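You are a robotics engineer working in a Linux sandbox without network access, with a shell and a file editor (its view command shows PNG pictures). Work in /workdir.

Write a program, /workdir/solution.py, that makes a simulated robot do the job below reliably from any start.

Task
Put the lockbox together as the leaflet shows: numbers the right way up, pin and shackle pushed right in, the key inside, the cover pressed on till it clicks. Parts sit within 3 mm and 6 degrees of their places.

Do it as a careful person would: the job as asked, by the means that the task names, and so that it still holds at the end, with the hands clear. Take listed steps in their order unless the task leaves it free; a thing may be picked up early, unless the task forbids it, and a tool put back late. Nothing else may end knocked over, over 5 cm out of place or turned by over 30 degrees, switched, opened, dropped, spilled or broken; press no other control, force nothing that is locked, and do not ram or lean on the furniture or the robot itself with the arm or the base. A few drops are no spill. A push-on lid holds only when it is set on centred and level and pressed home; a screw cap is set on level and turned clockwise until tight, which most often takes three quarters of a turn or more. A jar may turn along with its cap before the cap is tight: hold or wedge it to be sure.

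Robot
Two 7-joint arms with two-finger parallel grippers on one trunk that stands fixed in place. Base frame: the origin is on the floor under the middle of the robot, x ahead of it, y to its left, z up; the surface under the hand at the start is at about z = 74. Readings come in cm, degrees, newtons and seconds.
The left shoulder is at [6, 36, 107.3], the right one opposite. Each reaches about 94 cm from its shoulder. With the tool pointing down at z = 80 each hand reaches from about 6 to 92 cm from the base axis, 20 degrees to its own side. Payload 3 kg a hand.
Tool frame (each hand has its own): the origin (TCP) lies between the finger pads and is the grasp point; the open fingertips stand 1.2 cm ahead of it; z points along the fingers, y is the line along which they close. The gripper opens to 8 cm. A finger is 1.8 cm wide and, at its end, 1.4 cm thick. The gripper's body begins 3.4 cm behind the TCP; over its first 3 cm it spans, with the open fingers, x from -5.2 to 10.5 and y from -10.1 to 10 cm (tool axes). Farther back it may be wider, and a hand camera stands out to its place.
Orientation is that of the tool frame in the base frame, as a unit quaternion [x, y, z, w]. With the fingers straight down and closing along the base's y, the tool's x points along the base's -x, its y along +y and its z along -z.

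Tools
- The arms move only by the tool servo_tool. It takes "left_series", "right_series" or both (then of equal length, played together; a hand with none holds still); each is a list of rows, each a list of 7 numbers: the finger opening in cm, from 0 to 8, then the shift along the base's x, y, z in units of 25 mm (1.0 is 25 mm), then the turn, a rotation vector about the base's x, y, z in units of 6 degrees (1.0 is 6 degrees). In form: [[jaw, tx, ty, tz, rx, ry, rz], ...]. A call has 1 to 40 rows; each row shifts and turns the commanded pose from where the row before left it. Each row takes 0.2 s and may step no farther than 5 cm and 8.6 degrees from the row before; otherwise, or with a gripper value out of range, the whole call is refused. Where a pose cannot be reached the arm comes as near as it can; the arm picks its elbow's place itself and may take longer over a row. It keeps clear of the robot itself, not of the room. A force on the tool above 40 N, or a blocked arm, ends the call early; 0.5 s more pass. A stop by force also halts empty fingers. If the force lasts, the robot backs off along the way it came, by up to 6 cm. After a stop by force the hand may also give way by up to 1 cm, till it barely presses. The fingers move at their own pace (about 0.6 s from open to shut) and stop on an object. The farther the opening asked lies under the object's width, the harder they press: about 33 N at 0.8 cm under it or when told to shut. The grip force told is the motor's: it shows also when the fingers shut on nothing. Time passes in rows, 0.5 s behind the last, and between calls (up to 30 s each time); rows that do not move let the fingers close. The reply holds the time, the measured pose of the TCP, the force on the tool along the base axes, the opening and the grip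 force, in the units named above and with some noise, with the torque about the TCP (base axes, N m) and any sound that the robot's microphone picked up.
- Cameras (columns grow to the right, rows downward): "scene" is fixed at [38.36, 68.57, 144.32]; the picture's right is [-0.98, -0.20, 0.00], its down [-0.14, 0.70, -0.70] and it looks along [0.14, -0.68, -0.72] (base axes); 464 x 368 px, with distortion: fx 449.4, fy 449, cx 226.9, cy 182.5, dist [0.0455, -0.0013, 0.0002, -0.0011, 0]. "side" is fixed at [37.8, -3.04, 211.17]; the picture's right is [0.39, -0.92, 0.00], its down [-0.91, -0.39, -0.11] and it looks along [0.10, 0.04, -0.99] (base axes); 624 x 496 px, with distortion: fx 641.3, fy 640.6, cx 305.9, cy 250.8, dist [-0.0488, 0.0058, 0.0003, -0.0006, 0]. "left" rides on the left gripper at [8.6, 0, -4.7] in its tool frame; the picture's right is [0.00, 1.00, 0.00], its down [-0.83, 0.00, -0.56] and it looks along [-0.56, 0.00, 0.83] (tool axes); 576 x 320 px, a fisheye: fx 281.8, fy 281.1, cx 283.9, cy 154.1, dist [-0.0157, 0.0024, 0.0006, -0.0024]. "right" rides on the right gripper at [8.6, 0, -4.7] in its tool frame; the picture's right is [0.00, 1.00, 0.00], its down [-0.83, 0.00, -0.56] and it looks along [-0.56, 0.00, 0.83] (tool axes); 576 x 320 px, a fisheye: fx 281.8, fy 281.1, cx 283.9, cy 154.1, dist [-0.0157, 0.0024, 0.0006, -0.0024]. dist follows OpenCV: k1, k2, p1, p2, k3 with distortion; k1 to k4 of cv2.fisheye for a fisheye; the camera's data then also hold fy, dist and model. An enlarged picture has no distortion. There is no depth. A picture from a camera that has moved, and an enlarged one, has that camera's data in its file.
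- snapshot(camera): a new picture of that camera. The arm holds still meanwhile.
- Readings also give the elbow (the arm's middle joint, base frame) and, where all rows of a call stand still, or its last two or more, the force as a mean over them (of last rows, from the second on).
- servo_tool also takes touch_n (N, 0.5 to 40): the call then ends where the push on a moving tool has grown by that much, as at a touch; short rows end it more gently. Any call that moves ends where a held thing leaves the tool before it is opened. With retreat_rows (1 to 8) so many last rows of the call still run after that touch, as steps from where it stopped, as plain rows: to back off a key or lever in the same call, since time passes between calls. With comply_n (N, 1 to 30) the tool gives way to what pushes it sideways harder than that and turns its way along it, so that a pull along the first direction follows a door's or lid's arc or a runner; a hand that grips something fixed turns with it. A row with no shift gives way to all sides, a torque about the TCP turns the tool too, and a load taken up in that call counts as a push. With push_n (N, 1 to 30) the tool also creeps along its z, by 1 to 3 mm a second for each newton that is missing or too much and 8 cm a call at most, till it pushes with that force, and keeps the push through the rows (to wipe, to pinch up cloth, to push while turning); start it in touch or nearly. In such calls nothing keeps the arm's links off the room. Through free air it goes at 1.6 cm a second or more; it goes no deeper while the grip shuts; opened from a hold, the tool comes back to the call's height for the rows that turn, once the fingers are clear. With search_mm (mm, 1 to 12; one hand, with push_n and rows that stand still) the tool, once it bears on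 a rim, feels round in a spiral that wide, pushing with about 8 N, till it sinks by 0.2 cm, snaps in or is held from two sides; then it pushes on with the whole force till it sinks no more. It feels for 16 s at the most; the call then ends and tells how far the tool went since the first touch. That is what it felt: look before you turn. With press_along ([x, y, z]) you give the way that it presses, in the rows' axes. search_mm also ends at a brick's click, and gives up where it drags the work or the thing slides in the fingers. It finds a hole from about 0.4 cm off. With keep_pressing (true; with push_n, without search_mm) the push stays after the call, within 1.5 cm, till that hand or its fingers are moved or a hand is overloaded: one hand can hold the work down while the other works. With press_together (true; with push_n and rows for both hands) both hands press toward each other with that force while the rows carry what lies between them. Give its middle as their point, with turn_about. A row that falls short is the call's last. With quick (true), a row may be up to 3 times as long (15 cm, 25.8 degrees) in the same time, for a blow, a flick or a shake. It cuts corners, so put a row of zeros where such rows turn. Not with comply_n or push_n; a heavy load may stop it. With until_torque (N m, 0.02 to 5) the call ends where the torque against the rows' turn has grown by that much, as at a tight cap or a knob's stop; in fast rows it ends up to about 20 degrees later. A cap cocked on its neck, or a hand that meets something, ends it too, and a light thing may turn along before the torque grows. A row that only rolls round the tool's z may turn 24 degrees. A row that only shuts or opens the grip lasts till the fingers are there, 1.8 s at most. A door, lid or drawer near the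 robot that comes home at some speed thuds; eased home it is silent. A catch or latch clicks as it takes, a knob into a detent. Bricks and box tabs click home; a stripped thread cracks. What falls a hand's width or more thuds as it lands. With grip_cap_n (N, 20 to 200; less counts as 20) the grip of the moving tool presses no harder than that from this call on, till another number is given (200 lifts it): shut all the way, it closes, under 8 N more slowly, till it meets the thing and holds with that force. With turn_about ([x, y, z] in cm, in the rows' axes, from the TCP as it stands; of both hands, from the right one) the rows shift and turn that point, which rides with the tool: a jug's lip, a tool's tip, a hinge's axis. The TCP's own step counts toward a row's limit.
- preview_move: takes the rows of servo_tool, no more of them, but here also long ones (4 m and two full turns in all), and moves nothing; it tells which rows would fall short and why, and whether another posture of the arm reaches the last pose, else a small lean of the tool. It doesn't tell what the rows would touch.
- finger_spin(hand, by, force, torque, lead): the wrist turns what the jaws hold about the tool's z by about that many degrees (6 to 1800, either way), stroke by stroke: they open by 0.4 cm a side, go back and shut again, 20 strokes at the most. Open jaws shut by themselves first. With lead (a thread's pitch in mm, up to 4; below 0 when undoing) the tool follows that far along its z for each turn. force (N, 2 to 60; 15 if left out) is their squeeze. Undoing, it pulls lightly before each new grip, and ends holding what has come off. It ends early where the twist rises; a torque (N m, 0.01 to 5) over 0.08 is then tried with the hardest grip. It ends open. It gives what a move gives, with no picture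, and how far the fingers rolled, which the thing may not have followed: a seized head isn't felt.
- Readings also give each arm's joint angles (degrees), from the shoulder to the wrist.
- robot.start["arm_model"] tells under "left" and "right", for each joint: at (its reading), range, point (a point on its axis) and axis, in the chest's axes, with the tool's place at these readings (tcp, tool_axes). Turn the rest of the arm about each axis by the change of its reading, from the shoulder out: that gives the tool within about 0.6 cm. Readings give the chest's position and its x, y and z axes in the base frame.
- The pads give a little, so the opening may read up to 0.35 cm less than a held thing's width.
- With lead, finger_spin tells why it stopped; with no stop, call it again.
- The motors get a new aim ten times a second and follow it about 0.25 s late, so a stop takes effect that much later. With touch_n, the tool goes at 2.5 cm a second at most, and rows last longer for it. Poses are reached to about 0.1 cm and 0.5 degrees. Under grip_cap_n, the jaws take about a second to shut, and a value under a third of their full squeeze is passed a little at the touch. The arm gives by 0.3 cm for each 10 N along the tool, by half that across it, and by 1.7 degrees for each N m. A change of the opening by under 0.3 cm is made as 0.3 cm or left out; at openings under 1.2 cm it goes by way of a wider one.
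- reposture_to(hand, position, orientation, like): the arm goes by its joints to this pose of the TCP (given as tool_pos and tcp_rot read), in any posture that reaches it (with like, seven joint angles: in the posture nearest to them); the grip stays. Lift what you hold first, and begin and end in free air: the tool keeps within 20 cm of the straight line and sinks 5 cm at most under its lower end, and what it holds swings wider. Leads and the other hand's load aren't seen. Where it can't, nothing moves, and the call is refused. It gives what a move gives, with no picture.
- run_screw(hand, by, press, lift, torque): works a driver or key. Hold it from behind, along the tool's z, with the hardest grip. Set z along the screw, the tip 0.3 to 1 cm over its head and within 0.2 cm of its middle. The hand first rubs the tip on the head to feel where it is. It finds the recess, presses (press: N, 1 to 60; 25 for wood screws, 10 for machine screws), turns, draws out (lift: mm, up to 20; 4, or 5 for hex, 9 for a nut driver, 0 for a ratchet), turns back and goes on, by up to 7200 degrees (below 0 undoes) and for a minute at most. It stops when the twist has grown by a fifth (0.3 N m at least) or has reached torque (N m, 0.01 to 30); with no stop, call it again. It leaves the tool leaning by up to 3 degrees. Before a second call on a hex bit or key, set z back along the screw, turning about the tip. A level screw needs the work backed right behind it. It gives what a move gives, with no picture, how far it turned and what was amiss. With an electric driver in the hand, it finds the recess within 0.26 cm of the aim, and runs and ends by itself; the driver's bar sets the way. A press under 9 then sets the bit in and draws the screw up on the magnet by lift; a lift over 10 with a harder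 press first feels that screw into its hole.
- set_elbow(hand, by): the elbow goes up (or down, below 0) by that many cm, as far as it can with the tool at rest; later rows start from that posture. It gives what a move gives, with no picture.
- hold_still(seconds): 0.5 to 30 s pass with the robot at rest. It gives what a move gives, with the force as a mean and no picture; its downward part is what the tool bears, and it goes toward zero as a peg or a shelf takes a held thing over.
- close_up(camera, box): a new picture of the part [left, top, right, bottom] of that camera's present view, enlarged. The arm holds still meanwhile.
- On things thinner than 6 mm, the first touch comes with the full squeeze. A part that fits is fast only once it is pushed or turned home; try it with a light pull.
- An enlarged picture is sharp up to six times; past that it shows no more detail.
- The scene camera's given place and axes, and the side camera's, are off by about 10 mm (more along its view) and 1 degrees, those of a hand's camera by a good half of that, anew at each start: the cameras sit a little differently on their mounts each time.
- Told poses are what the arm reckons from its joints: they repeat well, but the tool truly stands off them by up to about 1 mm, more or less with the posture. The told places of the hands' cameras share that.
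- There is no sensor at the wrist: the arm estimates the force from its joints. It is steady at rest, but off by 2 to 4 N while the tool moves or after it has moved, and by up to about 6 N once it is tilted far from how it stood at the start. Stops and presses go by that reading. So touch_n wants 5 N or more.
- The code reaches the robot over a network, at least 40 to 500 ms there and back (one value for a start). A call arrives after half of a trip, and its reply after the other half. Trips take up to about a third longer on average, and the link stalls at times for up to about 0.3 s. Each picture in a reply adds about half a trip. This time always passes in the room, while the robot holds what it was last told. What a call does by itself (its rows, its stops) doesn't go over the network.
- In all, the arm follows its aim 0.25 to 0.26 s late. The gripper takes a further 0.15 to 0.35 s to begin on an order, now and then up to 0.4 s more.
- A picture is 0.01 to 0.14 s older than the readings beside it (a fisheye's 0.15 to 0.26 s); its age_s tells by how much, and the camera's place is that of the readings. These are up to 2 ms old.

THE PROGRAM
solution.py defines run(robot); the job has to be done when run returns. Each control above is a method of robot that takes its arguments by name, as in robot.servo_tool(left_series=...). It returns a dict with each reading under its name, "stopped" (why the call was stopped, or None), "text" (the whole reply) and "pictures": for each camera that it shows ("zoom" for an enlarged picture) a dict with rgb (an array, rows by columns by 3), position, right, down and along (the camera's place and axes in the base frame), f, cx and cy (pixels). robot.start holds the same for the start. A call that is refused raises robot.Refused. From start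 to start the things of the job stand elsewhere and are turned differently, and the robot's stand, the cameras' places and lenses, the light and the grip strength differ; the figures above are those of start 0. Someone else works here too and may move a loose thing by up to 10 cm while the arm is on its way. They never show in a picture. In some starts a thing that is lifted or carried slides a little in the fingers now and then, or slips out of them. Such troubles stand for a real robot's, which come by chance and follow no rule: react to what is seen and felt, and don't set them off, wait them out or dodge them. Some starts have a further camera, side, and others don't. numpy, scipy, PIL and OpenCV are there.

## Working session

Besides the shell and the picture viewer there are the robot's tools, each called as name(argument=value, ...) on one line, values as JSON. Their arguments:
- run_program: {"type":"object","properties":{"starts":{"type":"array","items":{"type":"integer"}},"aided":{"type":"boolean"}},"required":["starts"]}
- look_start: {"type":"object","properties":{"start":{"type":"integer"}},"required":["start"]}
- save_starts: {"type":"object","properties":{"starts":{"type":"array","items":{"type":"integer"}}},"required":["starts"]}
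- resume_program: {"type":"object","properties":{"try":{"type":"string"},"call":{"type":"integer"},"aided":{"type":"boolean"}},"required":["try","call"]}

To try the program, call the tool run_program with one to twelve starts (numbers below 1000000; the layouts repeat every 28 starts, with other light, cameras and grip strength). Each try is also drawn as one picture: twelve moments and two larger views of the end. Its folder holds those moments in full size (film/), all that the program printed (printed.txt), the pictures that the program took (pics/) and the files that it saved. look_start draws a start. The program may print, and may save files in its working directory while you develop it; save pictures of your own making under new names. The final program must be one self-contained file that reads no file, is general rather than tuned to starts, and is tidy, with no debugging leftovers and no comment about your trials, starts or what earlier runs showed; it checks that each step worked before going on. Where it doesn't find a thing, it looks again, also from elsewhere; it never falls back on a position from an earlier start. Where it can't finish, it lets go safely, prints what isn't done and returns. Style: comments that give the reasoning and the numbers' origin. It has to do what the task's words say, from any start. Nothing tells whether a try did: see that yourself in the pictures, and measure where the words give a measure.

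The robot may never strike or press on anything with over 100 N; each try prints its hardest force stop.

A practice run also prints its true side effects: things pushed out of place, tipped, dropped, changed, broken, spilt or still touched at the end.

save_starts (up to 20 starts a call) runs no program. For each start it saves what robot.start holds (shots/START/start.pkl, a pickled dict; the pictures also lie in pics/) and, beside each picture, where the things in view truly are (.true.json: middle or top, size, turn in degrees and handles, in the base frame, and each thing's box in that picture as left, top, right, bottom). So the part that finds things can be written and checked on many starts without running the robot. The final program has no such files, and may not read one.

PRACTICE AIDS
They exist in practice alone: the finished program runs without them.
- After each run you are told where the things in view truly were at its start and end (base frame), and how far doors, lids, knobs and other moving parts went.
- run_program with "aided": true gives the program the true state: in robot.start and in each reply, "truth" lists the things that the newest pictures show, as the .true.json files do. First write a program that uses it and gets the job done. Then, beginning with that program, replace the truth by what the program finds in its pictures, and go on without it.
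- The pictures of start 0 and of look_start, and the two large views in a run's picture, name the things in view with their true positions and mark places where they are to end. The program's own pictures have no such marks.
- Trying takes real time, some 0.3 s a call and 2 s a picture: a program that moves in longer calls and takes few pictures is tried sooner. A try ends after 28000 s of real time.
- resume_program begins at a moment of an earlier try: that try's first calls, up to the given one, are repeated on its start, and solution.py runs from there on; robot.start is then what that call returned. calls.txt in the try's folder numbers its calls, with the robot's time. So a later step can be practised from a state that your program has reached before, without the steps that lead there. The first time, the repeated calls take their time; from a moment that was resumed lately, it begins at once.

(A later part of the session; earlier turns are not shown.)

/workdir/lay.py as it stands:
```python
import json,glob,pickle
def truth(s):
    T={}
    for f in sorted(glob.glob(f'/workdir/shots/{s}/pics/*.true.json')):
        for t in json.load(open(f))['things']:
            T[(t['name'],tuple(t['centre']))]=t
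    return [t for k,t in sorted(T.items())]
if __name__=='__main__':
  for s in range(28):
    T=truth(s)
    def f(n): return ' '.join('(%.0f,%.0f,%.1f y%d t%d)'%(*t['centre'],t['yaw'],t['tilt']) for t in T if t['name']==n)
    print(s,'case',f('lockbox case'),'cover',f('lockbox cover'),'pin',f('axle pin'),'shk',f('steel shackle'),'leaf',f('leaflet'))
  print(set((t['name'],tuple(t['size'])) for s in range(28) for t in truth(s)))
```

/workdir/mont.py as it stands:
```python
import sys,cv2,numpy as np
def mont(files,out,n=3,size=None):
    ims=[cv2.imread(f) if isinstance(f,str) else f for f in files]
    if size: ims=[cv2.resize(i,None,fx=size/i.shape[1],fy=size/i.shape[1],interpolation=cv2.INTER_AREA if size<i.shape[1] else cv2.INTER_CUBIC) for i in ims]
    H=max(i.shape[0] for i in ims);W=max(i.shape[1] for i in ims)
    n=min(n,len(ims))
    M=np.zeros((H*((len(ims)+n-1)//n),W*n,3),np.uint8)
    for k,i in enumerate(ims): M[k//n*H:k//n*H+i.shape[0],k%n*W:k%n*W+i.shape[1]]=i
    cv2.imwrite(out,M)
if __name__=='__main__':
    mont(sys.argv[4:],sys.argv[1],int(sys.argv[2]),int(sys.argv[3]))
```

View /workdir/v/a.png

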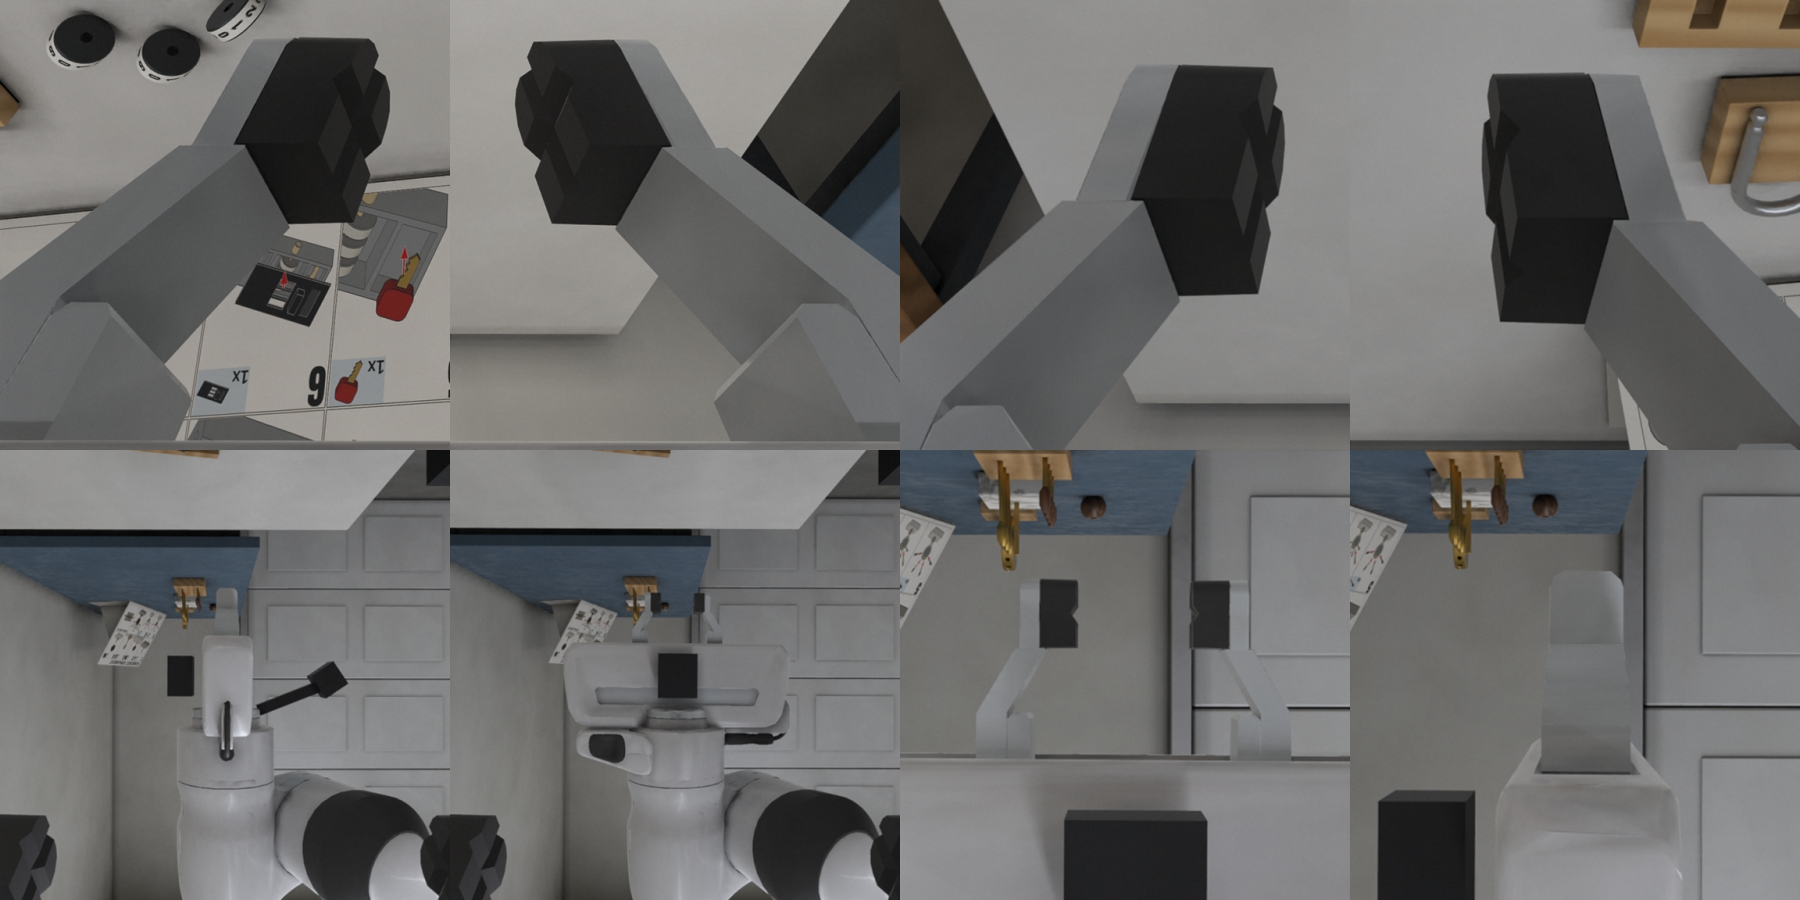

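```bash
mkdir -p /workdir/src; cd /workdir; cat > src/10_geom.py <<'E'
import math
from collections import namedtuple

import cv2
import numpy as np
from scipy import ndimage
from scipy.spatial.transform import Rotation

# ---------------------------------------------------------------------------
# Poses: 4 x 4 matrices, cm and degrees
# ---------------------------------------------------------------------------

X, Y, Z = np.eye(3)


def unit(v):
    v = np.asarray(v, float)
    return v / np.maximum(np.linalg.norm(v, axis=-1, keepdims=True), 1e-12)


def pose(place=(0, 0, 0), axes=np.eye(3)):
    T = np.eye(4)
    T[:3, :3], T[:3, 3] = axes, place
    return T


def shift(x, y, z):
    return pose((x, y, z))


def turn(axis, degrees=1.0):
    return pose(axes=Rotation.from_rotvec(np.asarray(axis, float) * degrees, degrees=True).as_matrix())


def inverse(T):
    return pose(-T[:3, :3].T @ T[:3, 3], T[:3, :3].T)


def carry(T, points):
    return np.asarray(points, float) @ T[:3, :3].T + T[:3, 3]


def rotation_vector(T):
    return Rotation.from_matrix(T[:3, :3]).as_rotvec(degrees=True)


def as_pose(six):
    """Pose from a shift (cm) and a rotation vector (degrees)."""
    return pose(six[:3]) @ turn(six[3:])


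def as_six(T):
    return np.r_[T[:3, 3], rotation_vector(T)]


def yaw_of(T):
    return math.degrees(math.atan2(T[1, 0], T[0, 0]))


def gap(A, B):
    """Distance and angle between two poses."""
    return np.linalg.norm(A[:3, 3] - B[:3, 3]), np.linalg.norm(rotation_vector(inverse(A) @ B))


def between(A, B, share):
    """The pose that lies this share of the straight way from A to B."""
    return pose(A[:3, 3] + share * (B[:3, 3] - A[:3, 3]),
                (turn(rotation_vector(B @ inverse(A)), share) @ A)[:3, :3])


def raised(T, by):
    return shift(0, 0, by) @ T
E
cat > src/20_view.py <<'E'


# ---------------------------------------------------------------------------
# Pictures, and fitting a part's edges to them
# ---------------------------------------------------------------------------

class View:
    """An enlarged (hence undistorted) picture and the pose of its camera."""

    def __init__(self, picture, correction=np.eye(4)):
        self.rgb = picture["rgb"]
        self.f, self.centre = picture["f"], np.array([picture["cx"], picture["cy"]])
        u, _, vt = np.linalg.svd(np.array([picture["right"], picture["down"], picture["along"]]).T)
        self.camera = pose(picture["position"], u @ vt) @ correction
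        self.channels = {}

    @property
    def eye(self):
        return self.camera[:3, 3]

    def project(self, points):
        seen = carry(inverse(self.camera), points)
        return seen[..., :2] / np.maximum(seen[..., 2:], 1e-3) * self.f + self.centre

    def rays(self, pixels):
        flat = (np.asarray(pixels, float) - self.centre) / self.f
        return unit(np.concatenate([flat, np.ones_like(flat[..., :1])], -1) @ self.camera[:3, :3].T)

    def on_level(self, pixels, z):
        rays = self.rays(pixels)
        return self.eye + rays * ((z - self.eye[2]) / rays[..., 2:])

    def channel(self, name):
        """A picture in which the part is dark. Logarithms make a step independent of the light."""
        if name not in self.channels:
            logs = np.log(cv2.GaussianBlur(self.rgb.astype(np.float32), (0, 0), 0.9) + 20)
            self.channels[name] = logs @ np.float32(CHANNELS[name])
        return self.channels[name]

    def sample(self, image, pixels):
        return ndimage.map_coordinates(image, [pixels[..., 1], pixels[..., 0]], order=1, cval=np.nan)


# Weights of log red, green and blue.
CHANNELS = {"grey": (1 / 3, 1 / 3, 1 / 3), "brass": (-0.4, -0.6, 1.0), "red": (-1.0, 1.0, 0.0)}

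# Samples of a part's edges: points, their tangents, and vectors toward the darker side
# (zero where either side may be the darker one).
Edges = namedtuple("Edges", "points along inward")


def join(*edges):
    return Edges(*(np.concatenate(column) for column in zip(*edges)))


def select(edges, keep):
    return Edges(*(column[keep] for column in edges))


def line(a, b, inward, spacing=0.25):
    a, b = np.array(a, float), np.array(b, float)
    length = np.linalg.norm(b - a)
    # The ends are left out: the picture is blurred round a corner.
    margin = min(0.12 / length, 0.2)
    shares = np.linspace(margin, 1 - margin, max(3, int(length / spacing)))[:, None]
    ones = np.ones_like(shares)
    return Edges(a + shares * (b - a), ones * (b - a) / length, ones * np.asarray(inward, float))


def opening(x0, x1, y0, y1, z, dark=1.0):
    """The rim of a rectangular opening in a level face."""
    return join(line((x0, y0, z), (x1, y0, z), Y * dark), line((x0, y1, z), (x1, y1, z), -Y * dark),
                line((x0, y0, z), (x0, y1, z), X * dark), line((x1, y0, z), (x1, y1, z), -X * dark))


def box_outline(low, high, eye):
    """The edges of a dark box at which a face that the eye sees meets one that it doesn't."""
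    corners = np.array([low, high], float)
    seen = np.array([eye < corners[0], eye > corners[1]])
    found = []
    for k in range(3):
        i, j = (k + 1) % 3, (k + 2) % 3
        for side_i, side_j in np.ndindex(2, 2):
            if seen[side_i, i] != seen[side_j, j]:
                ends = corners.copy()
                ends[:, i], ends[:, j] = corners[side_i, i], corners[side_j, j]
                found.append(line(*ends, corners.mean(0) - ends.mean(0)))
    return join(*found)


def rod_outline(axis, along, radius, eye, dark=1.0):
    """Both outlines of a round rod, given points on its axis and its direction there."""
    along = np.broadcast_to(along, axis.shape)
    sight = eye - axis
    sight -= along * (sight * along).sum(1, keepdims=True)
    lean = radius / np.linalg.norm(sight, axis=1, keepdims=True)
    sides = [unit(sight) * lean + sign * np.cross(along, unit(sight)) * np.sqrt(1 - lean ** 2)
             for sign in (1, -1)]
    return join(*(Edges(axis + radius * side, along, -side * dark) for side in sides))


def ring(x, radius, count=48):
    """A circle round the x axis; inward points to its middle."""
    angle = np.linspace(0, 2 * np.pi, count, endpoint=False)[:, None]
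    out = np.cos(angle) * Y + np.sin(angle) * Z
    return Edges(x * X + radius * out, np.cross(X, out), -out)


def behind_box(points, eye, low, high):
    """Which points a box hides from the eye."""
    way = eye - points
    way = np.where(abs(way) < 1e-9, 1e-9, way)
    a, b = (np.asarray(low) - points) / way, (np.asarray(high) - points) / way
    enter, leave = np.minimum(a, b).max(-1), np.maximum(a, b).min(-1)
    return (enter < leave) & (leave > 0) & (enter < 1)


Trace = namedtuple("Trace", "points pixels normals signed")


def trace(model, T, view, screens):
    """Where a model's visible edges lie in a view; screens are posed boxes that hide things."""
    edges = model(carry(inverse(T), view.eye))
    points = carry(T, edges.points)
    shown = np.ones(len(points), bool)
    for S, low, high in screens:
        shown &= ~behind_box(carry(inverse(S), points), carry(inverse(S), view.eye), low, high)
    edges, points = select(edges, shown), points[shown]
    pixels = view.project(points)
    normals = unit(view.project(carry(T, edges.points + 0.01 * edges.along)) - pixels)[:, ::-1] * (1, -1)
    darker = (normals * (view.project(carry(T, edges.points + 0.01 * edges.inward)) - pixels)).sum(1)
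    return Trace(points, pixels, normals * np.where(darker > 0, -1, 1)[:, None], edges.inward.any(1))


def find_edges(view, channel, traced, reach):
    """For each traced point: how many pixels along its normal the best edge lies, and its slope."""
    steps = np.arange(-reach - 2, reach + 3)
    tangents = traced.normals[:, ::-1] * (1, -1)
    grid = (traced.pixels[:, None, None] + traced.normals[:, None, None] * steps[:, None, None]
            + tangents[:, None, None] * np.array([-3, -1.5, 0, 1.5, 3])[:, None])
    profile = view.sample(view.channel(channel), grid).mean(2)
    slope = (profile[:, 2:] - profile[:, :-2]) / 2
    inside = np.isfinite(slope).all(1)
    slope = np.nan_to_num(np.where(traced.signed[:, None], slope, abs(slope)))
    a, b, c = slope[:, :-2], slope[:, 1:-1], slope[:, 2:]
    # The root keeps a strong edge farther off from outbidding a clear one close by.
    merit = np.sqrt(np.maximum(b, 0)) * ((b >= a) & (b >= c)) * (1 - 0.6 * (steps[2:-2] / reach) ** 2)
    rows, best = np.arange(len(merit)), merit.argmax(1)
    a, b, c = a[rows, best], b[rows, best], c[rows, best]
    offset = steps[2:-2][best] + np.clip(0.5 * (a - c) / np.minimum(a - 2 * b + c, -1e-9), -0.5, 0.5)
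    return offset, np.where(merit[rows, best] > 0, b, 0), inside


FAINTEST_EDGE = 0.012  # slope of the log picture per pixel; the grain stays under half of this

Fit = namedtuple("Fit", "T score")


def fit(models, T, views, spread, channel="grey", reach=0.3, screens=(), prior=None):
    """Moves a part's pose T till its edges lie on those of the views.

    models gives the part's edges for an eye (one for all views, or one each). spread tells how far
    the part may be from the prior, along and about its own axes. reach (cm) is how far off an edge
    is looked for at first. The score is the share of the edges in view that were found in place.
    """
    models = models if isinstance(models, list) else [models] * len(views)
    prior = T if prior is None else prior
    stiffness = np.diag(1 / np.asarray(spread, float) ** 2)
    score = 0.0
    for share in (1, 1, 0.7, 0.5, 0.3, 0.15, 0, 0):
        rows, misses, trusts, widths, count = [], [], [], [], 0
        for model, view in zip(models, views):
            traced = trace(model, T, view, screens)
            seen = carry(inverse(view.camera), traced.points)
            if not len(seen):
                continue
            pixels = int(np.clip(share * reach * view.f / max(np.median(seen[:, 2]), 1), 3, 60))
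            offset, slope, inside = find_edges(view, channel, traced, pixels)
            # How an edge's pixel moves along its normal when its point moves, in the part's axes.
            pull = np.c_[traced.normals, -(traced.normals * seen[:, :2]).sum(1) / seen[:, 2]]
            pull = (pull * view.f / seen[:, 2:]) @ (inverse(T) @ view.camera)[:3, :3].T
            lever = np.cross(carry(inverse(T), traced.points), pull) * math.radians(1)
            good = inside & (slope > FAINTEST_EDGE)
            count += inside.sum()
            rows.append(np.c_[pull, lever][good])
            misses.append(offset[good])
            trusts.append(np.minimum(slope[good] / (3 * FAINTEST_EDGE), 1))
            widths.append(np.full(good.sum(), pixels / 3))
        if count < 12:
            return Fit(T, 0.0)
        rows, misses, trusts, widths = (np.concatenate(v) for v in (rows, misses, trusts, widths))
        step, away = np.zeros(6), as_six(inverse(prior) @ T)
        for _ in range(6):
            weights = trusts / (1 + ((misses - rows @ step) / widths) ** 2) ** 2 / (2 * widths) ** 2
            step = np.linalg.solve(rows.T @ (rows * weights[:, None]) + stiffness,
                                   rows.T @ (misses * weights) - stiffness @ away)
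        T = T @ as_pose(step)
        score = (abs(misses - rows @ step) < 1.5).sum() / count
    return Fit(T, score)


def search(model, T, view, moves, channel="grey", blur=0.15, screens=()):
    """The pose, among T @ move, at which the model's edges meet the most blurred edges of a view."""
    traced = trace(model, T, view, screens)
    keep = slice(None, None, max(1, len(traced.points) // 150))
    own = carry(inverse(T), traced.points[keep])
    sigma = max(blur * view.f / np.linalg.norm(view.eye - T[:3, 3]), 1.0)
    down, across = np.gradient(cv2.GaussianBlur(view.channel(channel), (0, 0), sigma) * sigma)
    poses = T @ moves
    pixels = np.rint(view.project(np.einsum("mij,nj->mni", poses[:, :3, :3], own) + poses[:, None, :3, 3]))
    inside = ((pixels >= 0) & (pixels < down.shape[::-1])).all(-1)
    u, v = np.where(inside[..., None], pixels, 0).astype(int).transpose(2, 0, 1)
    slope = across[v, u] * traced.normals[keep, 0] + down[v, u] * traced.normals[keep, 1]
    slope = np.where(traced.signed[keep], slope, abs(slope))
    # Saturating the slope counts edges rather than their contrast.
    merit = (np.tanh(slope / 0.12) * inside).mean(1)
    return Fit(poses[merit.argmax()], merit.max())


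def grid(*ranges):
    """All poses with each of the six numbers taken from its range, given as (half width, step)."""
    axes = [np.arange(-round(r[0] / r[1]), round(r[0] / r[1]) + 1) * r[1] if r else [0] for r in ranges]
    six = np.stack(np.meshgrid(*axes, indexing="ij"), -1).reshape(-1, 6).astype(float)
    moves = np.tile(np.eye(4), (len(six), 1, 1))
    moves[:, :3, :3] = Rotation.from_rotvec(six[:, 3:], degrees=True).as_matrix()
    moves[:, :3, 3] = six[:, :3]
    return moves
E
cat > dev.py <<'E'
import glob,pickle,sys,cv2,numpy as np
np.set_printoptions(suppress=True,linewidth=200,precision=3)
for _f in sorted(glob.glob('/workdir/src/[0-8]*.py')): exec(compile(open(_f).read(),_f,'exec'))
from mont import mont
from lay import truth
def draw(view,items,gain=1.0,screens=()):
    im=np.clip(view.rgb[:,:,::-1].astype(float)*gain,0,255).astype(np.uint8).copy()
    for k,(model,T) in enumerate(items):
        for q in trace(model,T,view,screens).pixels:
            if abs(q).max()<5000: cv2.circle(im,tuple(np.round(q*16).astype(int)),10,[(0,0,255),(0,255,0),(255,255,0),(255,0,255)][k%4],-1,cv2.LINE_AA,4)
    return im
E
cat > m4.py <<'E'
from dev import *
from scipy.optimize import least_squares
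def case(eye):
    return join(box_outline((-3.9,-7.2,-3.8),(3.9,7.2,0),eye),opening(-3.2,3.2,-6.7,-3.5,0),opening(-3.3,3.3,-3,3.4,0),opening(-3.3,3.3,3.92,5.2,0))
L={n:p for n,p,_ in pickle.load(open('runs/006_start9/log.pkl','rb'))}
T0=shift(49.8,3.1,77.8)@turn(Z,-104)
out={};ims=[]
for h in('left','right'):
    obs=[]
    for k in range(10):
        v=View(L['case_%s_%d'%(h,k)])
        s=search(case,T0,v,grid((2,.1),(2,.1),0,0,0,(3,1.5)))
        f=fit(case,s.T,[v],(2,2,2,3,3,3),reach=.4)
        f=fit(case,f.T,[v],(2,2,2,3,3,3),reach=.1)
        print(h,k,round(s.score,2),round(f.score,2),as_six(inverse(T0)@f.T))
        obs.append((v.camera,inverse(v.camera)@f.T))
    def res(x):
        T=T0@as_pose(np.r_[x[6:9],0,0,x[9]])
        return np.concatenate([as_six(inverse(T)@C@as_pose(x[:6])@M)*[1,1,1,.3,.3,.3] for C,M in obs]+[[x[8]*3]])
    s=least_squares(res,np.zeros(10));print(s.x);print(s.fun[:-1].reshape(-1,6)/[1,1,1,.3,.3,.3])
    out[h]=as_pose(s.x[:6])
pickle.dump(out,open('v/cal9.pkl','wb'))
E
time python3 m4.py
```

```text
left 0 0.76 1.0 [-0.008 -0.556 -0.515 -0.671 -0.104 -0.581]
left 1 0.45 0.95 [ 0.018 -0.158 -0.927 -0.797 -0.002 -0.641]
left 2 0.44 0.88 [ 0.098  0.096 -1.    -0.876 -0.004 -0.683]
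left 3 0.64 0.84 [ 0.283 -0.083 -0.792 -0.189 -0.659 -0.888]
left 4 0.77 0.95 [ 0.77  -0.383 -0.567 -0.895 -1.057 -0.414]
left 5 0.65 0.87 [-0.101 -0.004 -0.764 -0.129  0.605 -0.721]
left 6 0.76 1.0 [-0.423 -0.076 -0.555 -0.153 -0.336 -0.649]
left 7 0.66 0.94 [-0.042  0.139 -0.843  0.271  0.113 -0.911]
left 8 0.74 0.96 [-0.284  0.469 -0.568  0.917  0.534 -0.628]
left 9 0.7 1.0 [-0.215 -0.336 -0.932 -0.447  0.055 -0.47 ]
[-0.015  0.404 -0.549 -0.649  0.015  0.171  0.123  0.024  0.007 -0.802]
[[-0.008  0.018  0.065 -0.027 -0.197  0.05 ]
 [-0.058  0.04  -0.114 -0.139 -0.014  0.032]
 [-0.022  0.06  -0.081 -0.212  0.017  0.032]
 [-0.031  0.024  0.019  0.047 -0.046 -0.224]
 [ 0.101 -0.071  0.079 -0.597 -0.481  0.224]
 [ 0.003  0.002  0.051  0.083 -0.018 -0.05 ]
 [ 0.087 -0.003  0.096 -0.    -0.969 -0.013]
 [-0.017 -0.079 -0.015 -0.159 -0.384 -0.24 ]
 [-0.054 -0.011  0.069  0.44   0.095  0.006]
 [-0.001  0.022 -0.109  0.101 -0.304  0.182]]
right 0 0.85 1.0 [ 0.005 -0.264  0.097  0.497  0.163 -0.678]
right 1 0.82 1.0 [-0.015 -0.168 -0.239  0.483  0.32  -0.715]
right 2 0.83 0.91 [-0.039 -0.205 -0.371  0.088 -0.045 -0.743]
right 3 0.87 0.85 [ 0.377 -0.061 -0.133  0.013  0.258 -0.803]
right 4 0.8 1.0 [ 0.359 -0.069  0.043  0.148  0.081 -0.569]
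right 5 0.79 0.94 [-0.314  0.002 -0.158  0.278 -0.449 -0.472]
right 6 0.83 0.98 [-0.304 -0.126  0.038 -0.102 -0.57  -0.666]
right 7 0.88 0.89 [-0.198  0.341 -0.097 -0.072 -0.509 -0.666]
right 8 0.85 1.0 [-0.238  0.366  0.035 -0.075 -0.583 -0.605]
right 9 0.8 0.98 [-0.07  -0.106 -0.191  0.474 -0.258 -0.294]
[-0.346  0.436  0.025  0.323  0.262 -0.116  0.035  0.101  0.    -0.415]
[[-0.036  0.039  0.099  0.086  0.155 -0.131]
 [-0.03   0.1   -0.082  0.135  0.234 -0.058]
 [-0.021 -0.036 -0.168 -0.2   -0.202 -0.048]
 [ 0.002 -0.016  0.023 -0.024 -0.097 -0.145]
 [-0.001 -0.056  0.065  0.028 -0.302  0.003]
 [ 0.005  0.009  0.001  0.079 -0.152  0.184]
 [-0.015 -0.104  0.06  -0.257 -0.2   -0.094]
 [ 0.029 -0.003  0.055  0.085 -0.187 -0.009]
 [ 0.028  0.02   0.063  0.171 -0.263 -0.036]
 [ 0.04   0.047 -0.115  0.125 -0.121  0.334]]
real	0m9.872s
user	0m9.017s
sys	0m0.848s
```

```bash
cd /workdir; cat > m5.py <<'E'
from dev import *
from scipy.optimize import least_squares
log=pickle.load(open('runs/006_start9/log.pkl','rb'))
L={n:(p,r) for n,p,r in log}
cal=pickle.load(open('v/cal9.pkl','rb'))
def tool(r,h): return pose(r[h+'_tool_pos'],Rotation.from_quat(r[h+'_tcp_rot']).as_matrix())
for h in('left','right'):
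  M=np.array([as_six(inverse(tool(r,h))@View(p).camera) for n,p,r in log if h in n]);print(M.mean(0),M.std(0))
CAM=as_pose(M.mean(0));print(CAM)
# corners picked in the enlarged pictures (450 px tiles)
picks={'A':[('left',8,-1,(235,144)),('left',8,1,(671-450,146)),('right',5,-1,(1133-900,198)),('right',2,1,(1628-1350,219))],
'B':[('left',8,-1,(289,222)),('left',8,1,(616-450,225)),('right',5,-1,(1180-900,295)),('right',2,1,(1585-1350,323))],
'C':[('left',8,-1,(353,222)),('left',8,1,(551-450,223)),('right',5,-1,(1258-900,293)),('right',2,1,(1500-1350,321))],
'D':[('left',8,-1,(290,40)),('left',8,1,(614-450,40)),('right',5,-1,(1179-900,66)),('right',2,1,(1588-1350,74))],
'E':[('left',8,-1,(370,40)),('left',8,1,(533-450,42)),('right',5,-1,(1273-900,68)),('right',2,1,(1493-1350,74))]}
for n,ob in picks.items():
  for sub in (ob[:2],ob[2:]):
    A=np.zeros((3,3));B=np.zeros(3);ls=[]
    for h,w,s,uv in sub:
        p,r=L['f_%s_%d_%d'%(h,w,s)];v=View(p);v.camera=CAM@cal[h]
        o=v.eye*[1,s,1]-[0,w/2,0];d=v.rays(np.array(uv)*p['rgb'].shape[1]/450)*[1,s,1]
        Mx=np.eye(3)-np.outer(d,d);A+=Mx;B+=Mx@o;ls.append((Mx,o))
    Xp=np.linalg.solve(A,B);print(n,Xp,[np.linalg.norm(m@(Xp-o)).round(3) for m,o in ls])
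print(p['rgb'].shape,p['f'])
E
python3 m5.py
```

```text
[  8.574  -0.035  -4.771 -26.728 -26.805  87.161] [0.029 0.049 0.019 0.064 0.073 0.045]
[  8.541   0.027  -4.78  -26.702 -26.789  87.135] [0.043 0.044 0.021 0.08  0.073 0.068]
[[-0.001 -0.828 -0.561  8.541]
 [ 1.    -0.001 -0.001  0.027]
 [ 0.001 -0.561  0.828 -4.78 ]
 [ 0.     0.     0.     1.   ]]
A [ 9.789 -4.817 -6.272] [np.float64(0.01), np.float64(0.01)]
A [ 0.164  1.189 -0.133] [np.float64(0.009), np.float64(0.009)]
B [ 8.815 -4.153 -5.616] [np.float64(0.011), np.float64(0.011)]
B [-1.528  1.    -0.244] [np.float64(0.004), np.float64(0.004)]
C [ 8.614 -4.042 -5.512] [np.float64(0.012), np.float64(0.012)]
C [-1.453  0.118 -0.26 ] [np.float64(0.004), np.float64(0.004)]
D [11.404 -5.848 -7.867] [np.float64(0.009), np.float64(0.009)]
D [0.477 1.064 1.273] [np.float64(0.001), np.float64(0.001)]
E [ 8.976 -4.231 -5.844] [np.float64(0.012), np.float64(0.012)]
E [-0.234  0.2    1.838] [np.float64(0.01), np.float64(0.01)]
(576, 576, 3) 1166.5
```

```bash
cd /workdir; cat > m6.py <<'E'
from dev import *
def tool(r,h): return pose(r[h+'_tool_pos'],Rotation.from_quat(r[h+'_tcp_rot']).as_matrix())
M=[]
for s in range(28):
    d=pickle.load(open(f'shots/{s}/start.pkl','rb'))
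    for h in('left','right'):
        M.append(as_six(inverse(tool(d,h))@View(d['pictures'][h]).camera))
M=np.array(M);print(M.mean(0),M.std(0));print(M[:8]);print(as_pose(M.mean(0)))
log=pickle.load(open('runs/006_start9/log.pkl','rb'))
for n,p,r in log[:24]:
    h='left' if 'left' in n else 'right'
    print(n,as_six(inverse(tool(r,h))@View(p).camera),r[h+'_tool_pos'],p['position'])
E
python3 m6.py
```

```text
[  8.578   0.003  -4.763 -26.782 -26.8    87.076] [0.071 0.044 0.057 0.071 0.069 0.062]
[[  8.63    0.04   -4.797 -26.75  -26.674  87.206]
 [  8.61   -0.07   -4.81  -26.763 -26.706  87.159]
 [  8.5    -0.015  -4.767 -26.791 -26.796  87.049]
 [  8.56    0.053  -4.773 -26.915 -26.871  87.049]
 [  8.54    0.03   -4.76  -26.818 -26.848  87.069]
 [  8.62    0.05   -4.77  -26.769 -26.854  87.081]
 [  8.57    0.04   -4.76  -26.712 -26.867  87.057]
 [  8.63    0.01   -4.79  -26.716 -26.815  87.037]]
[[-0.    -0.827 -0.562  8.578]
 [ 1.     0.    -0.     0.003]
 [ 0.    -0.562  0.827 -4.763]
 [ 0.     0.     0.     1.   ]]
f_left_8_-1 [  8.6    -0.05   -4.77  -26.714 -26.796  87.132] [40.05, 35.01, 99.95] [ 31.45  34.96 104.72]
f_left_8_1 [  8.6    -0.05   -4.77  -26.715 -26.796  87.129] [40.05, 35.01, 99.95] [ 31.45  34.96 104.72]
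f_left_5_-1 [  8.6    -0.05   -4.77  -26.714 -26.796  87.132] [40.05, 35.01, 99.95] [ 31.45  34.96 104.72]
f_left_5_1 [  8.6    -0.05   -4.77  -26.715 -26.796  87.129] [40.05, 35.01, 99.95] [ 31.45  34.96 104.72]
f_left_2_-1 [  8.6    -0.05   -4.77  -26.714 -26.796  87.132] [40.05, 35.01, 99.95] [ 31.45  34.96 104.72]
f_left_2_1 [  8.6    -0.05   -4.77  -26.714 -26.796  87.132] [40.05, 35.01, 99.95] [ 31.45  34.96 104.72]
f_right_8_-1 [  8.51    0.06   -4.77  -26.647 -26.801  87.13 ] [39.98, -35.0, 99.94] [ 31.47 -34.94 104.71]
f_right_8_1 [  8.51    0.06   -4.77  -26.645 -26.798  87.127] [39.98, -35.0, 99.94] [ 31.47 -34.94 104.71]
f_right_5_-1 [  8.51    0.06   -4.77  -26.647 -26.8    87.127] [39.98, -35.0, 99.94] [ 31.47 -34.94 104.71]
f_right_5_1 [  8.51    0.06   -4.77  -26.647 -26.8    87.127] [39.98, -35.0, 99.94] [ 31.47 -34.94 104.71]
f_right_2_-1 [  8.51    0.06   -4.77  -26.643 -26.797  87.131] [39.98, -35.0, 99.94] [ 31.47 -34.94 104.71]
f_right_2_1 [  8.51    0.06   -4.77  -26.646 -26.794  87.127] [39.98, -35.0, 99.94] [ 31.47 -34.94 104.71]
case_left_0 [  8.556  -0.112  -4.754 -26.689 -26.742  87.242] [53.05, 1.6, 90.48] [48.45  3.58 98.89]
case_left_1 [  8.574  -0.079  -4.801 -26.689 -26.86   87.066] [46.47, 4.72, 90.34] [38.64  8.27 95.1 ]
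case_left_2 [  8.57   -0.061  -4.801 -26.634 -26.813  87.153] [36.62, 9.29, 92.98] [27.81 13.35 94.53]
case_left_3 [  8.574  -0.081  -4.75  -26.662 -26.688  87.241] [47.15, 0.5, 90.45] [41.17 -5.66 95.18]
case_left_4 [  8.597  -0.036  -4.786 -26.737 -26.631  87.223] [50.59, 3.84, 98.58] [ 46.52  -0.29 106.53]
case_left_5 [  8.503   0.014  -4.761 -26.725 -26.835  87.163] [50.19, 6.96, 90.36] [50.95 15.43 95.12]
case_left_6 [  8.549   0.031  -4.814 -26.809 -26.838  87.186] [49.81, 2.11, 98.55] [ 50.35   7.82 106.51]
case_left_7 [  8.581   0.028  -4.744 -26.872 -26.907  87.172] [54.35, 5.23, 91.95] [62.16  8.83 96.66]
case_left_8 [  8.54    0.091  -4.75  -26.863 -26.843  87.182] [48.07, 2.31, 92.7] [ 53.26   4.66 100.64]
case_left_9 [  8.534  -0.058  -4.763 -26.678 -26.945  87.167] [45.89, 8.91, 103.48] [ 41.46  15.09 109.62]
case_right_0 [  8.512   0.012  -4.774 -26.75  -26.755  87.089] [52.99, 4.62, 90.58] [48.46  2.58 98.98]
case_right_1 [  8.502   0.009  -4.746 -26.718 -26.833  87.246] [46.49, 1.53, 90.47] [38.79 -2.07 95.22]
```

```bash
cd /workdir; cat > m6.py <<'E'
from dev import *
from scipy.optimize import least_squares
def tool(r,h): return pose(r[h+'_tool_pos'],Rotation.from_quat(r[h+'_tcp_rot']).as_matrix())
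log=pickle.load(open('runs/006_start9/log.pkl','rb'))
MOUNT=shift(8.58,0,-4.765)@turn(Y,-34.2)@turn(Z,90)
for h in('left','right'):
  D=np.array([np.r_[(View(p).camera@inverse(MOUNT))[:3,3]-r[h+'_tool_pos'],rotation_vector(View(p).camera@inverse(MOUNT)@inverse(tool(r,h)))] for n,p,r in log if h in n]);print(D[5:])
L={n:(p,r) for n,p,r in log}
cal=pickle.load(open('v/cal9.pkl','rb'))
def pads(d,w):
    E=[]
    x,yo,zb,zt,yi,xt,yt=d
    for s in(1,-1):
        P=lambda a,b,c:(a,s*(w/2+b),c)
        E+=[line(P(x,yo,zb),P(xt,yt,zt),-Y*s,.1),line(P(x,yo,zb),P(-x,yo,zb),-Y*s,.1),line(P(-x,yo,zb),P(-x,yi,zb),X,.1),line(P(xt,yt,zt),P(xt,yi,zt),-Z,.1)]
    return join(*E)
ims=[]
for h in('left','right'):
    vs=[];ws=[]
    for w in (8,5,2):
        for s in(-1,1):
            p,r=L['f_%s_%d_%d'%(h,w,s)];v=View(p);v.camera=MOUNT@cal[h];vs.append(v);ws.append(r[h+'_width'])
    d=np.array([.88,1.0,-.62,1.15,.1,.88,1.0]);T=np.eye(4)
    T=search(lambda e:pads(d,ws[2]),T,vs[2],grid(0,(.4,.03),(.6,.03),0,0,0),blur=.05).T
    f=fit([lambda e,w=w:pads(d,w) for w in ws],T,vs,(.3,.3,.3,.5,.5,.5),reach=.2);T=f.T;print(as_six(T),f.score)
    for r in (20,12,6,3,3):
        Ms=[]
        for v,w in zip(vs,ws):
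            t=trace(lambda e:pads(d,w),T,v,());o,sl,ins=find_edges(v,'grey',t,r);Ms.append((t.pixels+t.normals*o[:,None],t.normals,ins&(sl>.012)))
        n0=len(pads(d,2).points)
        def res(x):
            out=[]
            for v,w,(q,n,ok) in zip(vs,ws,Ms):
                P=pads(d,w).points
                # same samples, moved linearly with the parameters
                Pn=P+sum((pads(d+1e-6*np.eye(7)[k],w).points-P)/1e-6*(x[k]-d[k]) for k in range(7))
                out.append(((v.project(carry(as_pose(x[7:]),Pn))-q)*n).sum(1)[ok])
            return np.concatenate(out+[(x[:7]-d)*.1,x[7:]*[10,.1,10,.01,.01,.01]])
        s=least_squares(res,np.r_[d,as_six(T)],loss='cauchy',f_scale=r/4);d=s.x[:7];T=as_pose(s.x[7:]);print(h,np.median(abs(s.fun)).round(2),s.x)
    ims+=[draw(vs[i],[(lambda e:pads(d,ws[i]),T)]) for i in(0,5)]
mont(ims,'v/a.png',4,450)
E
python3 m6.py
```

```text
[[-0.024 -0.062 -0.002 -0.035  0.046 -0.061]
 [-0.056 -0.121 -0.032 -0.016  0.123 -0.136]
 [-0.034 -0.085  0.034 -0.09   0.059 -0.02 ]
 [-0.04  -0.072  0.022 -0.01   0.101 -0.117]
 [ 0.066 -0.075 -0.039 -0.094  0.129 -0.135]
 [ 0.011 -0.049  0.012 -0.067  0.137 -0.13 ]
 [-0.011 -0.074 -0.006  0.02   0.04  -0.1  ]
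 [ 0.011 -0.055  0.035 -0.033  0.036 -0.112]
 [-0.003 -0.014 -0.003 -0.063  0.104 -0.117]
 [-0.003 -0.088 -0.023 -0.027  0.068 -0.119]
 [-0.046 -0.091 -0.007 -0.107  0.114 -0.116]]
[[ 0.062  0.044 -0.009 -0.079  0.09  -0.061]
 [ 0.047  0.034 -0.03  -0.024  0.04  -0.005]
 [ 0.076  0.015 -0.023 -0.031  0.018 -0.178]
 [ 0.004  0.024  0.003 -0.127  0.203 -0.092]
 [ 0.087 -0.024 -0.001 -0.085  0.061 -0.118]
 [ 0.061  0.029  0.034 -0.074  0.067 -0.04 ]
 [ 0.046 -0.007  0.024 -0.089  0.077  0.057]
 [ 0.038 -0.025  0.053 -0.007  0.037 -0.118]
 [ 0.058  0.038  0.013 -0.087  0.046 -0.074]
 [ 0.033  0.01   0.025 -0.087  0.113 -0.158]
 [ 0.064 -0.016 -0.005 -0.032  0.147  0.085]]
[-0.326  0.011  0.243 -0.277 -0.042  0.037] 0.3355263157894737Traceback (most recent call last):
  File "/workdir/m6.py", line 39, in <module>
    s=least_squares(res,np.r_[d,as_six(T)],loss='cauchy',f_scale=r/4);d=s.x[:7];T=as_pose(s.x[7:]);print(h,np.median(abs(s.fun)).round(2),s.x)
    return func(*args, **kwargs)
    vector_fun = VectorFunction(
        fun_wrapped,
    ...<6 lines>...
        workers=workers
    )
    self._update_fun()
    ~~~~~~~~~~~~~~~~^^
    self.f = self.fun_wrapped(xp_copy(self.x))
             ~~~~~~~~~~~~~~~~^^^^^^^^^^^^^^^^^
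    return np.atleast_1d(self.fun(x))
                         ~~~~~~~~^^^
    return self.f(x, *self.args, **self.kwargs)
           ~~~~~~^^^^^^^^^^^^^^^^^^^^^^^^^^^^^^
  File "/workdir/m6.py", line 36, in res
    Pn=P+sum((pads(d+1e-6*np.eye(7)[k],w).points-P)/1e-6*(x[k]-d[k]) for k in range(7))
         ~~~^^^^^^^^^^^^^^^^^^^^^^^^^^^^^^^^^^^^^^^^^^^^^^^^^^^^^^^^^^^^^^^^^^^^^^^^^^^
  File "/workdir/m6.py", line 36, in <genexpr>
    Pn=P+sum((pads(d+1e-6*np.eye(7)[k],w).points-P)/1e-6*(x[k]-d[k]) for k in range(7))
              ~~~~~~~~~~~~~~~~~~~~~~~~~~~~~~~~~~^~
ValueError: operands could not be broadcast together with shapes (100,3) (104,3) 
```

View /workdir/v/a.png

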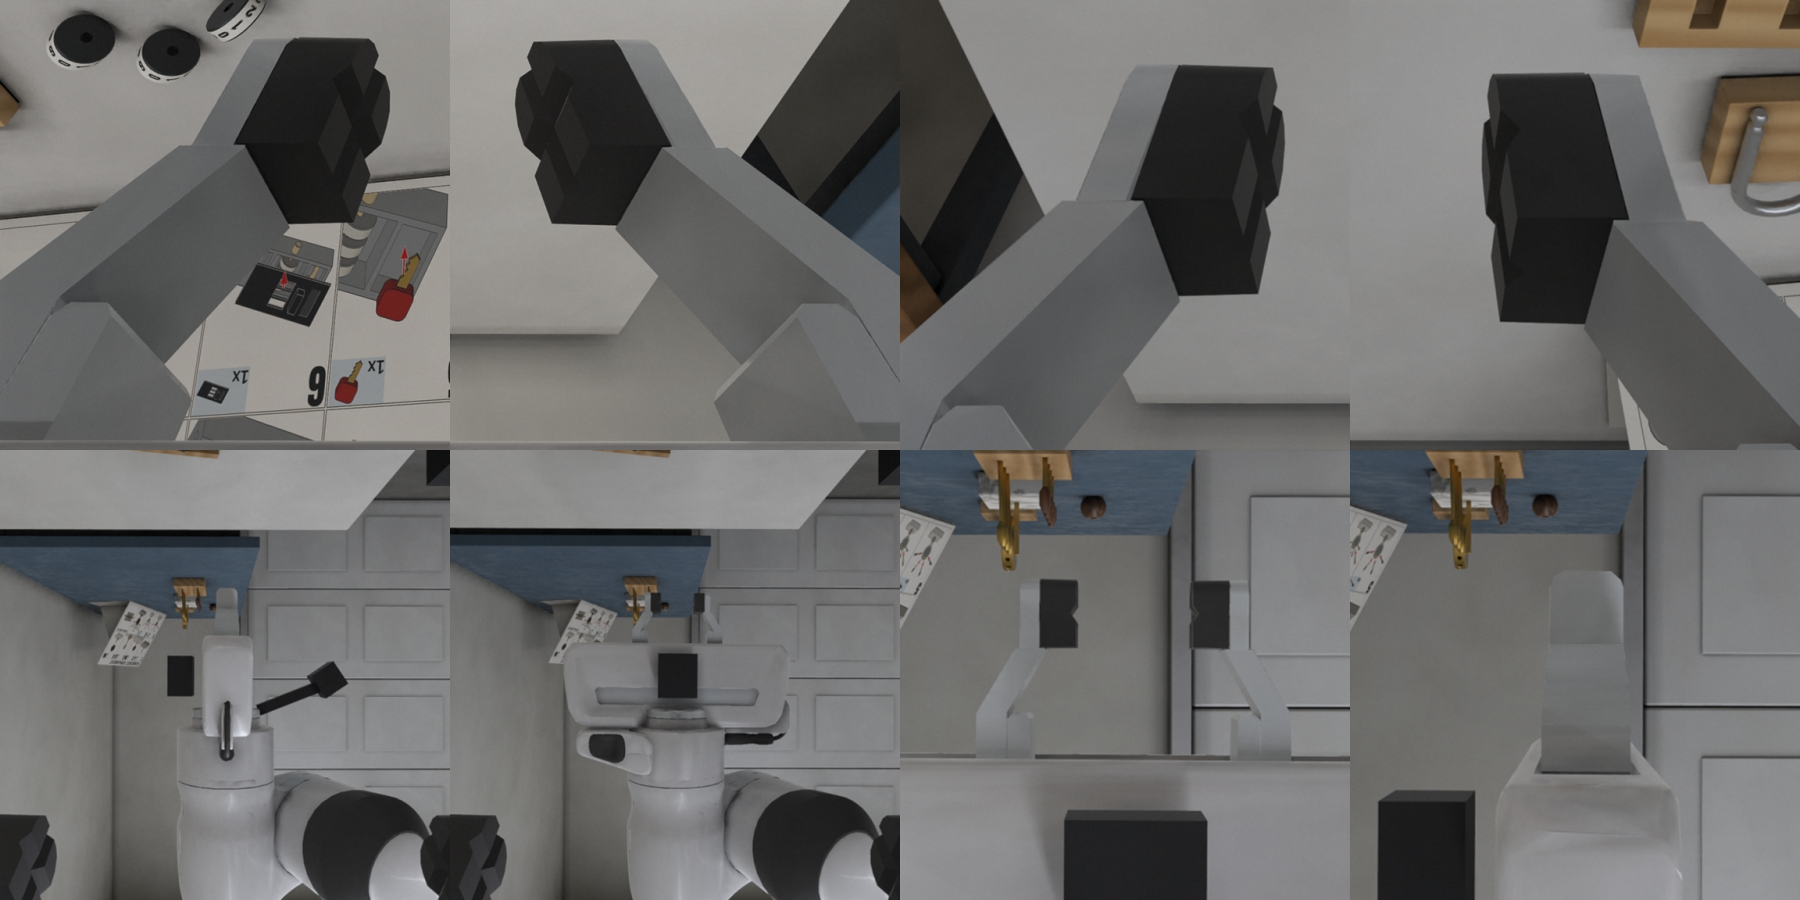

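```bash
cd /workdir; cat > m6.py <<'E'
from dev import *
from scipy.optimize import least_squares
log=pickle.load(open('runs/006_start9/log.pkl','rb'))
MOUNT=shift(8.58,0,-4.765)@turn(Y,-34.2)@turn(Z,90)
L={n:(p,r) for n,p,r in log}
cal=pickle.load(open('v/cal9.pkl','rb'))
exec([l for l in open('m5.py').read().split('\n# corners')[1].split('\nfor n')[0].split('\n',1)][1])
for n,ob in picks.items():
    o=[]
    for h,w,s,uv in ob:
        p,r=L['f_%s_%d_%d'%(h,w,s)];v=View(p);v.camera=MOUNT@cal[h]
        d=v.rays(np.array(uv)*576/450);x=.88 if n in 'ADE' else -.88
        P=v.eye+d*(x-v.eye[0])/d[0];o.append(P*[1,s,1]-[0,w/2,0])
    print(n,*np.round(o,2))
def ln(a,b,i):
    a,b=np.array(a),np.array(b);sh=np.linspace(.1,.9,14)[:,None];return Edges(a+sh*(b-a),unit(b-a)+0*sh,i+0*sh)
def pads(d,w):
    E=[]
    x,yo,zb,zt,xt,yt,yb=d;yi=.2
    for s in(1,-1):
        P=lambda a,b,c:(a,s*(w/2+b),c)
        E+=[ln(P(x,yo,zb),P(x,yt,zt),-Y*s),ln(P(x,yo,zb),P(-x,yb,zb),-Y*s),ln(P(-x,yb,zb),P(-x,yi,zb),X),ln(P(x,yt,zt),P(x,yi,zt),-Z)]
    return join(*E)
ims=[]
for h in('left','right'):
    vs=[];ws=[]
    for w in (8,5,2):
        for s in(-1,1):
            p,r=L['f_%s_%d_%d'%(h,w,s)];v=View(p);v.camera=MOUNT@cal[h];vs.append(v);ws.append(r[h+'_width'])
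    d=np.array([.88,1.0,-.55,1.1,.88,1.0,.9]);T=np.eye(4)
    for r in (25,20,12,6,3,3):
        Ms=[]
        for v,w in zip(vs,ws):
            t=trace(lambda e:pads(d,w),T,v,());o,sl,ins=find_edges(v,'grey',t,r);Ms.append((t.pixels+t.normals*o[:,None],t.normals,ins&(sl>.012)))
        def res(x):
            out=[((v.project(carry(as_pose(x[7:]),pads(x[:7],w).points))-q)*n).sum(1)[ok] for v,w,(q,n,ok) in zip(vs,ws,Ms)]
            return np.concatenate(out+[(x[:7]-d)*.1,x[7:]*[10,.1,10,.01,.01,.01]*(1 if r<10 else 100)])
        s=least_squares(res,np.r_[d,as_six(T)],loss='cauchy',f_scale=r/4);d=s.x[:7];T=as_pose(s.x[7:]);print(h,np.median(abs(s.fun)).round(2),s.x)
    ims+=[draw(vs[i],[(lambda e:pads(d,ws[i]),T)]) for i in(0,5)]
mont(ims,'v/a.png',4,450)
E
python3 m6.py
```

```text
A [ 0.88  0.91 -0.54] [ 0.88  0.92 -0.6 ] [ 0.88  0.92 -0.53] [ 0.88  0.96 -0.55]
B [-0.88  0.82 -0.51] [-0.88  0.82 -0.58] [-0.88  0.81 -0.54] [-0.88  0.84 -0.54]
C [-0.88 -0.   -0.52] [-0.88 -0.01 -0.56] [-0.88  0.   -0.52] [-0.88  0.02 -0.53]
D [0.88 0.9  0.95] [0.88 0.91 0.92] [0.88 0.92 0.98] [0.88 0.93 0.98]
E [ 0.88 -0.15  0.95] [ 0.88 -0.16  0.89] [ 0.88 -0.09  0.95] [ 0.88 -0.01  0.98]
left 0.52 [ 0.876  0.907 -0.514  0.953  0.88   0.963  0.784  0.002  0.018  0.    -0.115 -4.083  0.392]
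left 0.49 [ 0.873  0.908 -0.516  0.955  0.88   0.965  0.784  0.002  0.02   0.    -0.083 -3.981  0.436]
left 0.48 [ 0.874  0.909 -0.514  0.955  0.88   0.965  0.787  0.002  0.02   0.    -0.077 -4.142  0.442]
left 0.45 [ 0.837  0.897 -0.559  0.937  0.88   0.965  0.75   0.059  0.019  0.005 -0.091 -5.588  0.415]
left 0.4 [ 0.845  0.903 -0.55   0.943  0.88   0.962  0.76   0.045  0.019  0.003 -0.11  -4.879  0.391]
left 0.39 [ 0.847  0.904 -0.548  0.943  0.88   0.961  0.763  0.042  0.02   0.003 -0.093 -4.82   0.418]
right 0.63 [ 0.904  0.92  -0.503  0.96   0.88   0.959  0.815  0.004  0.011  0.    -0.152 -2.507 -0.176]
right 0.47 [ 0.83   0.886 -0.574  0.923  0.88   0.963  0.748  0.127  0.01   0.    -0.11  -5.806 -0.098]
right 0.49 [ 0.831  0.891 -0.573  0.927  0.88   0.962  0.747  0.12   0.011  0.    -0.103 -5.473 -0.079]
right 0.45 [ 0.833  0.894 -0.577  0.923  0.88   0.963  0.75   0.114  0.01   0.007 -0.115 -5.303 -0.091]
right 0.39 [ 0.837  0.899 -0.57   0.931  0.88   0.961  0.756  0.104  0.01   0.003 -0.108 -4.82  -0.071]
right 0.38 [ 0.84   0.901 -0.567  0.932  0.88   0.961  0.76   0.099  0.01   0.003 -0.113 -4.648 -0.077]
```

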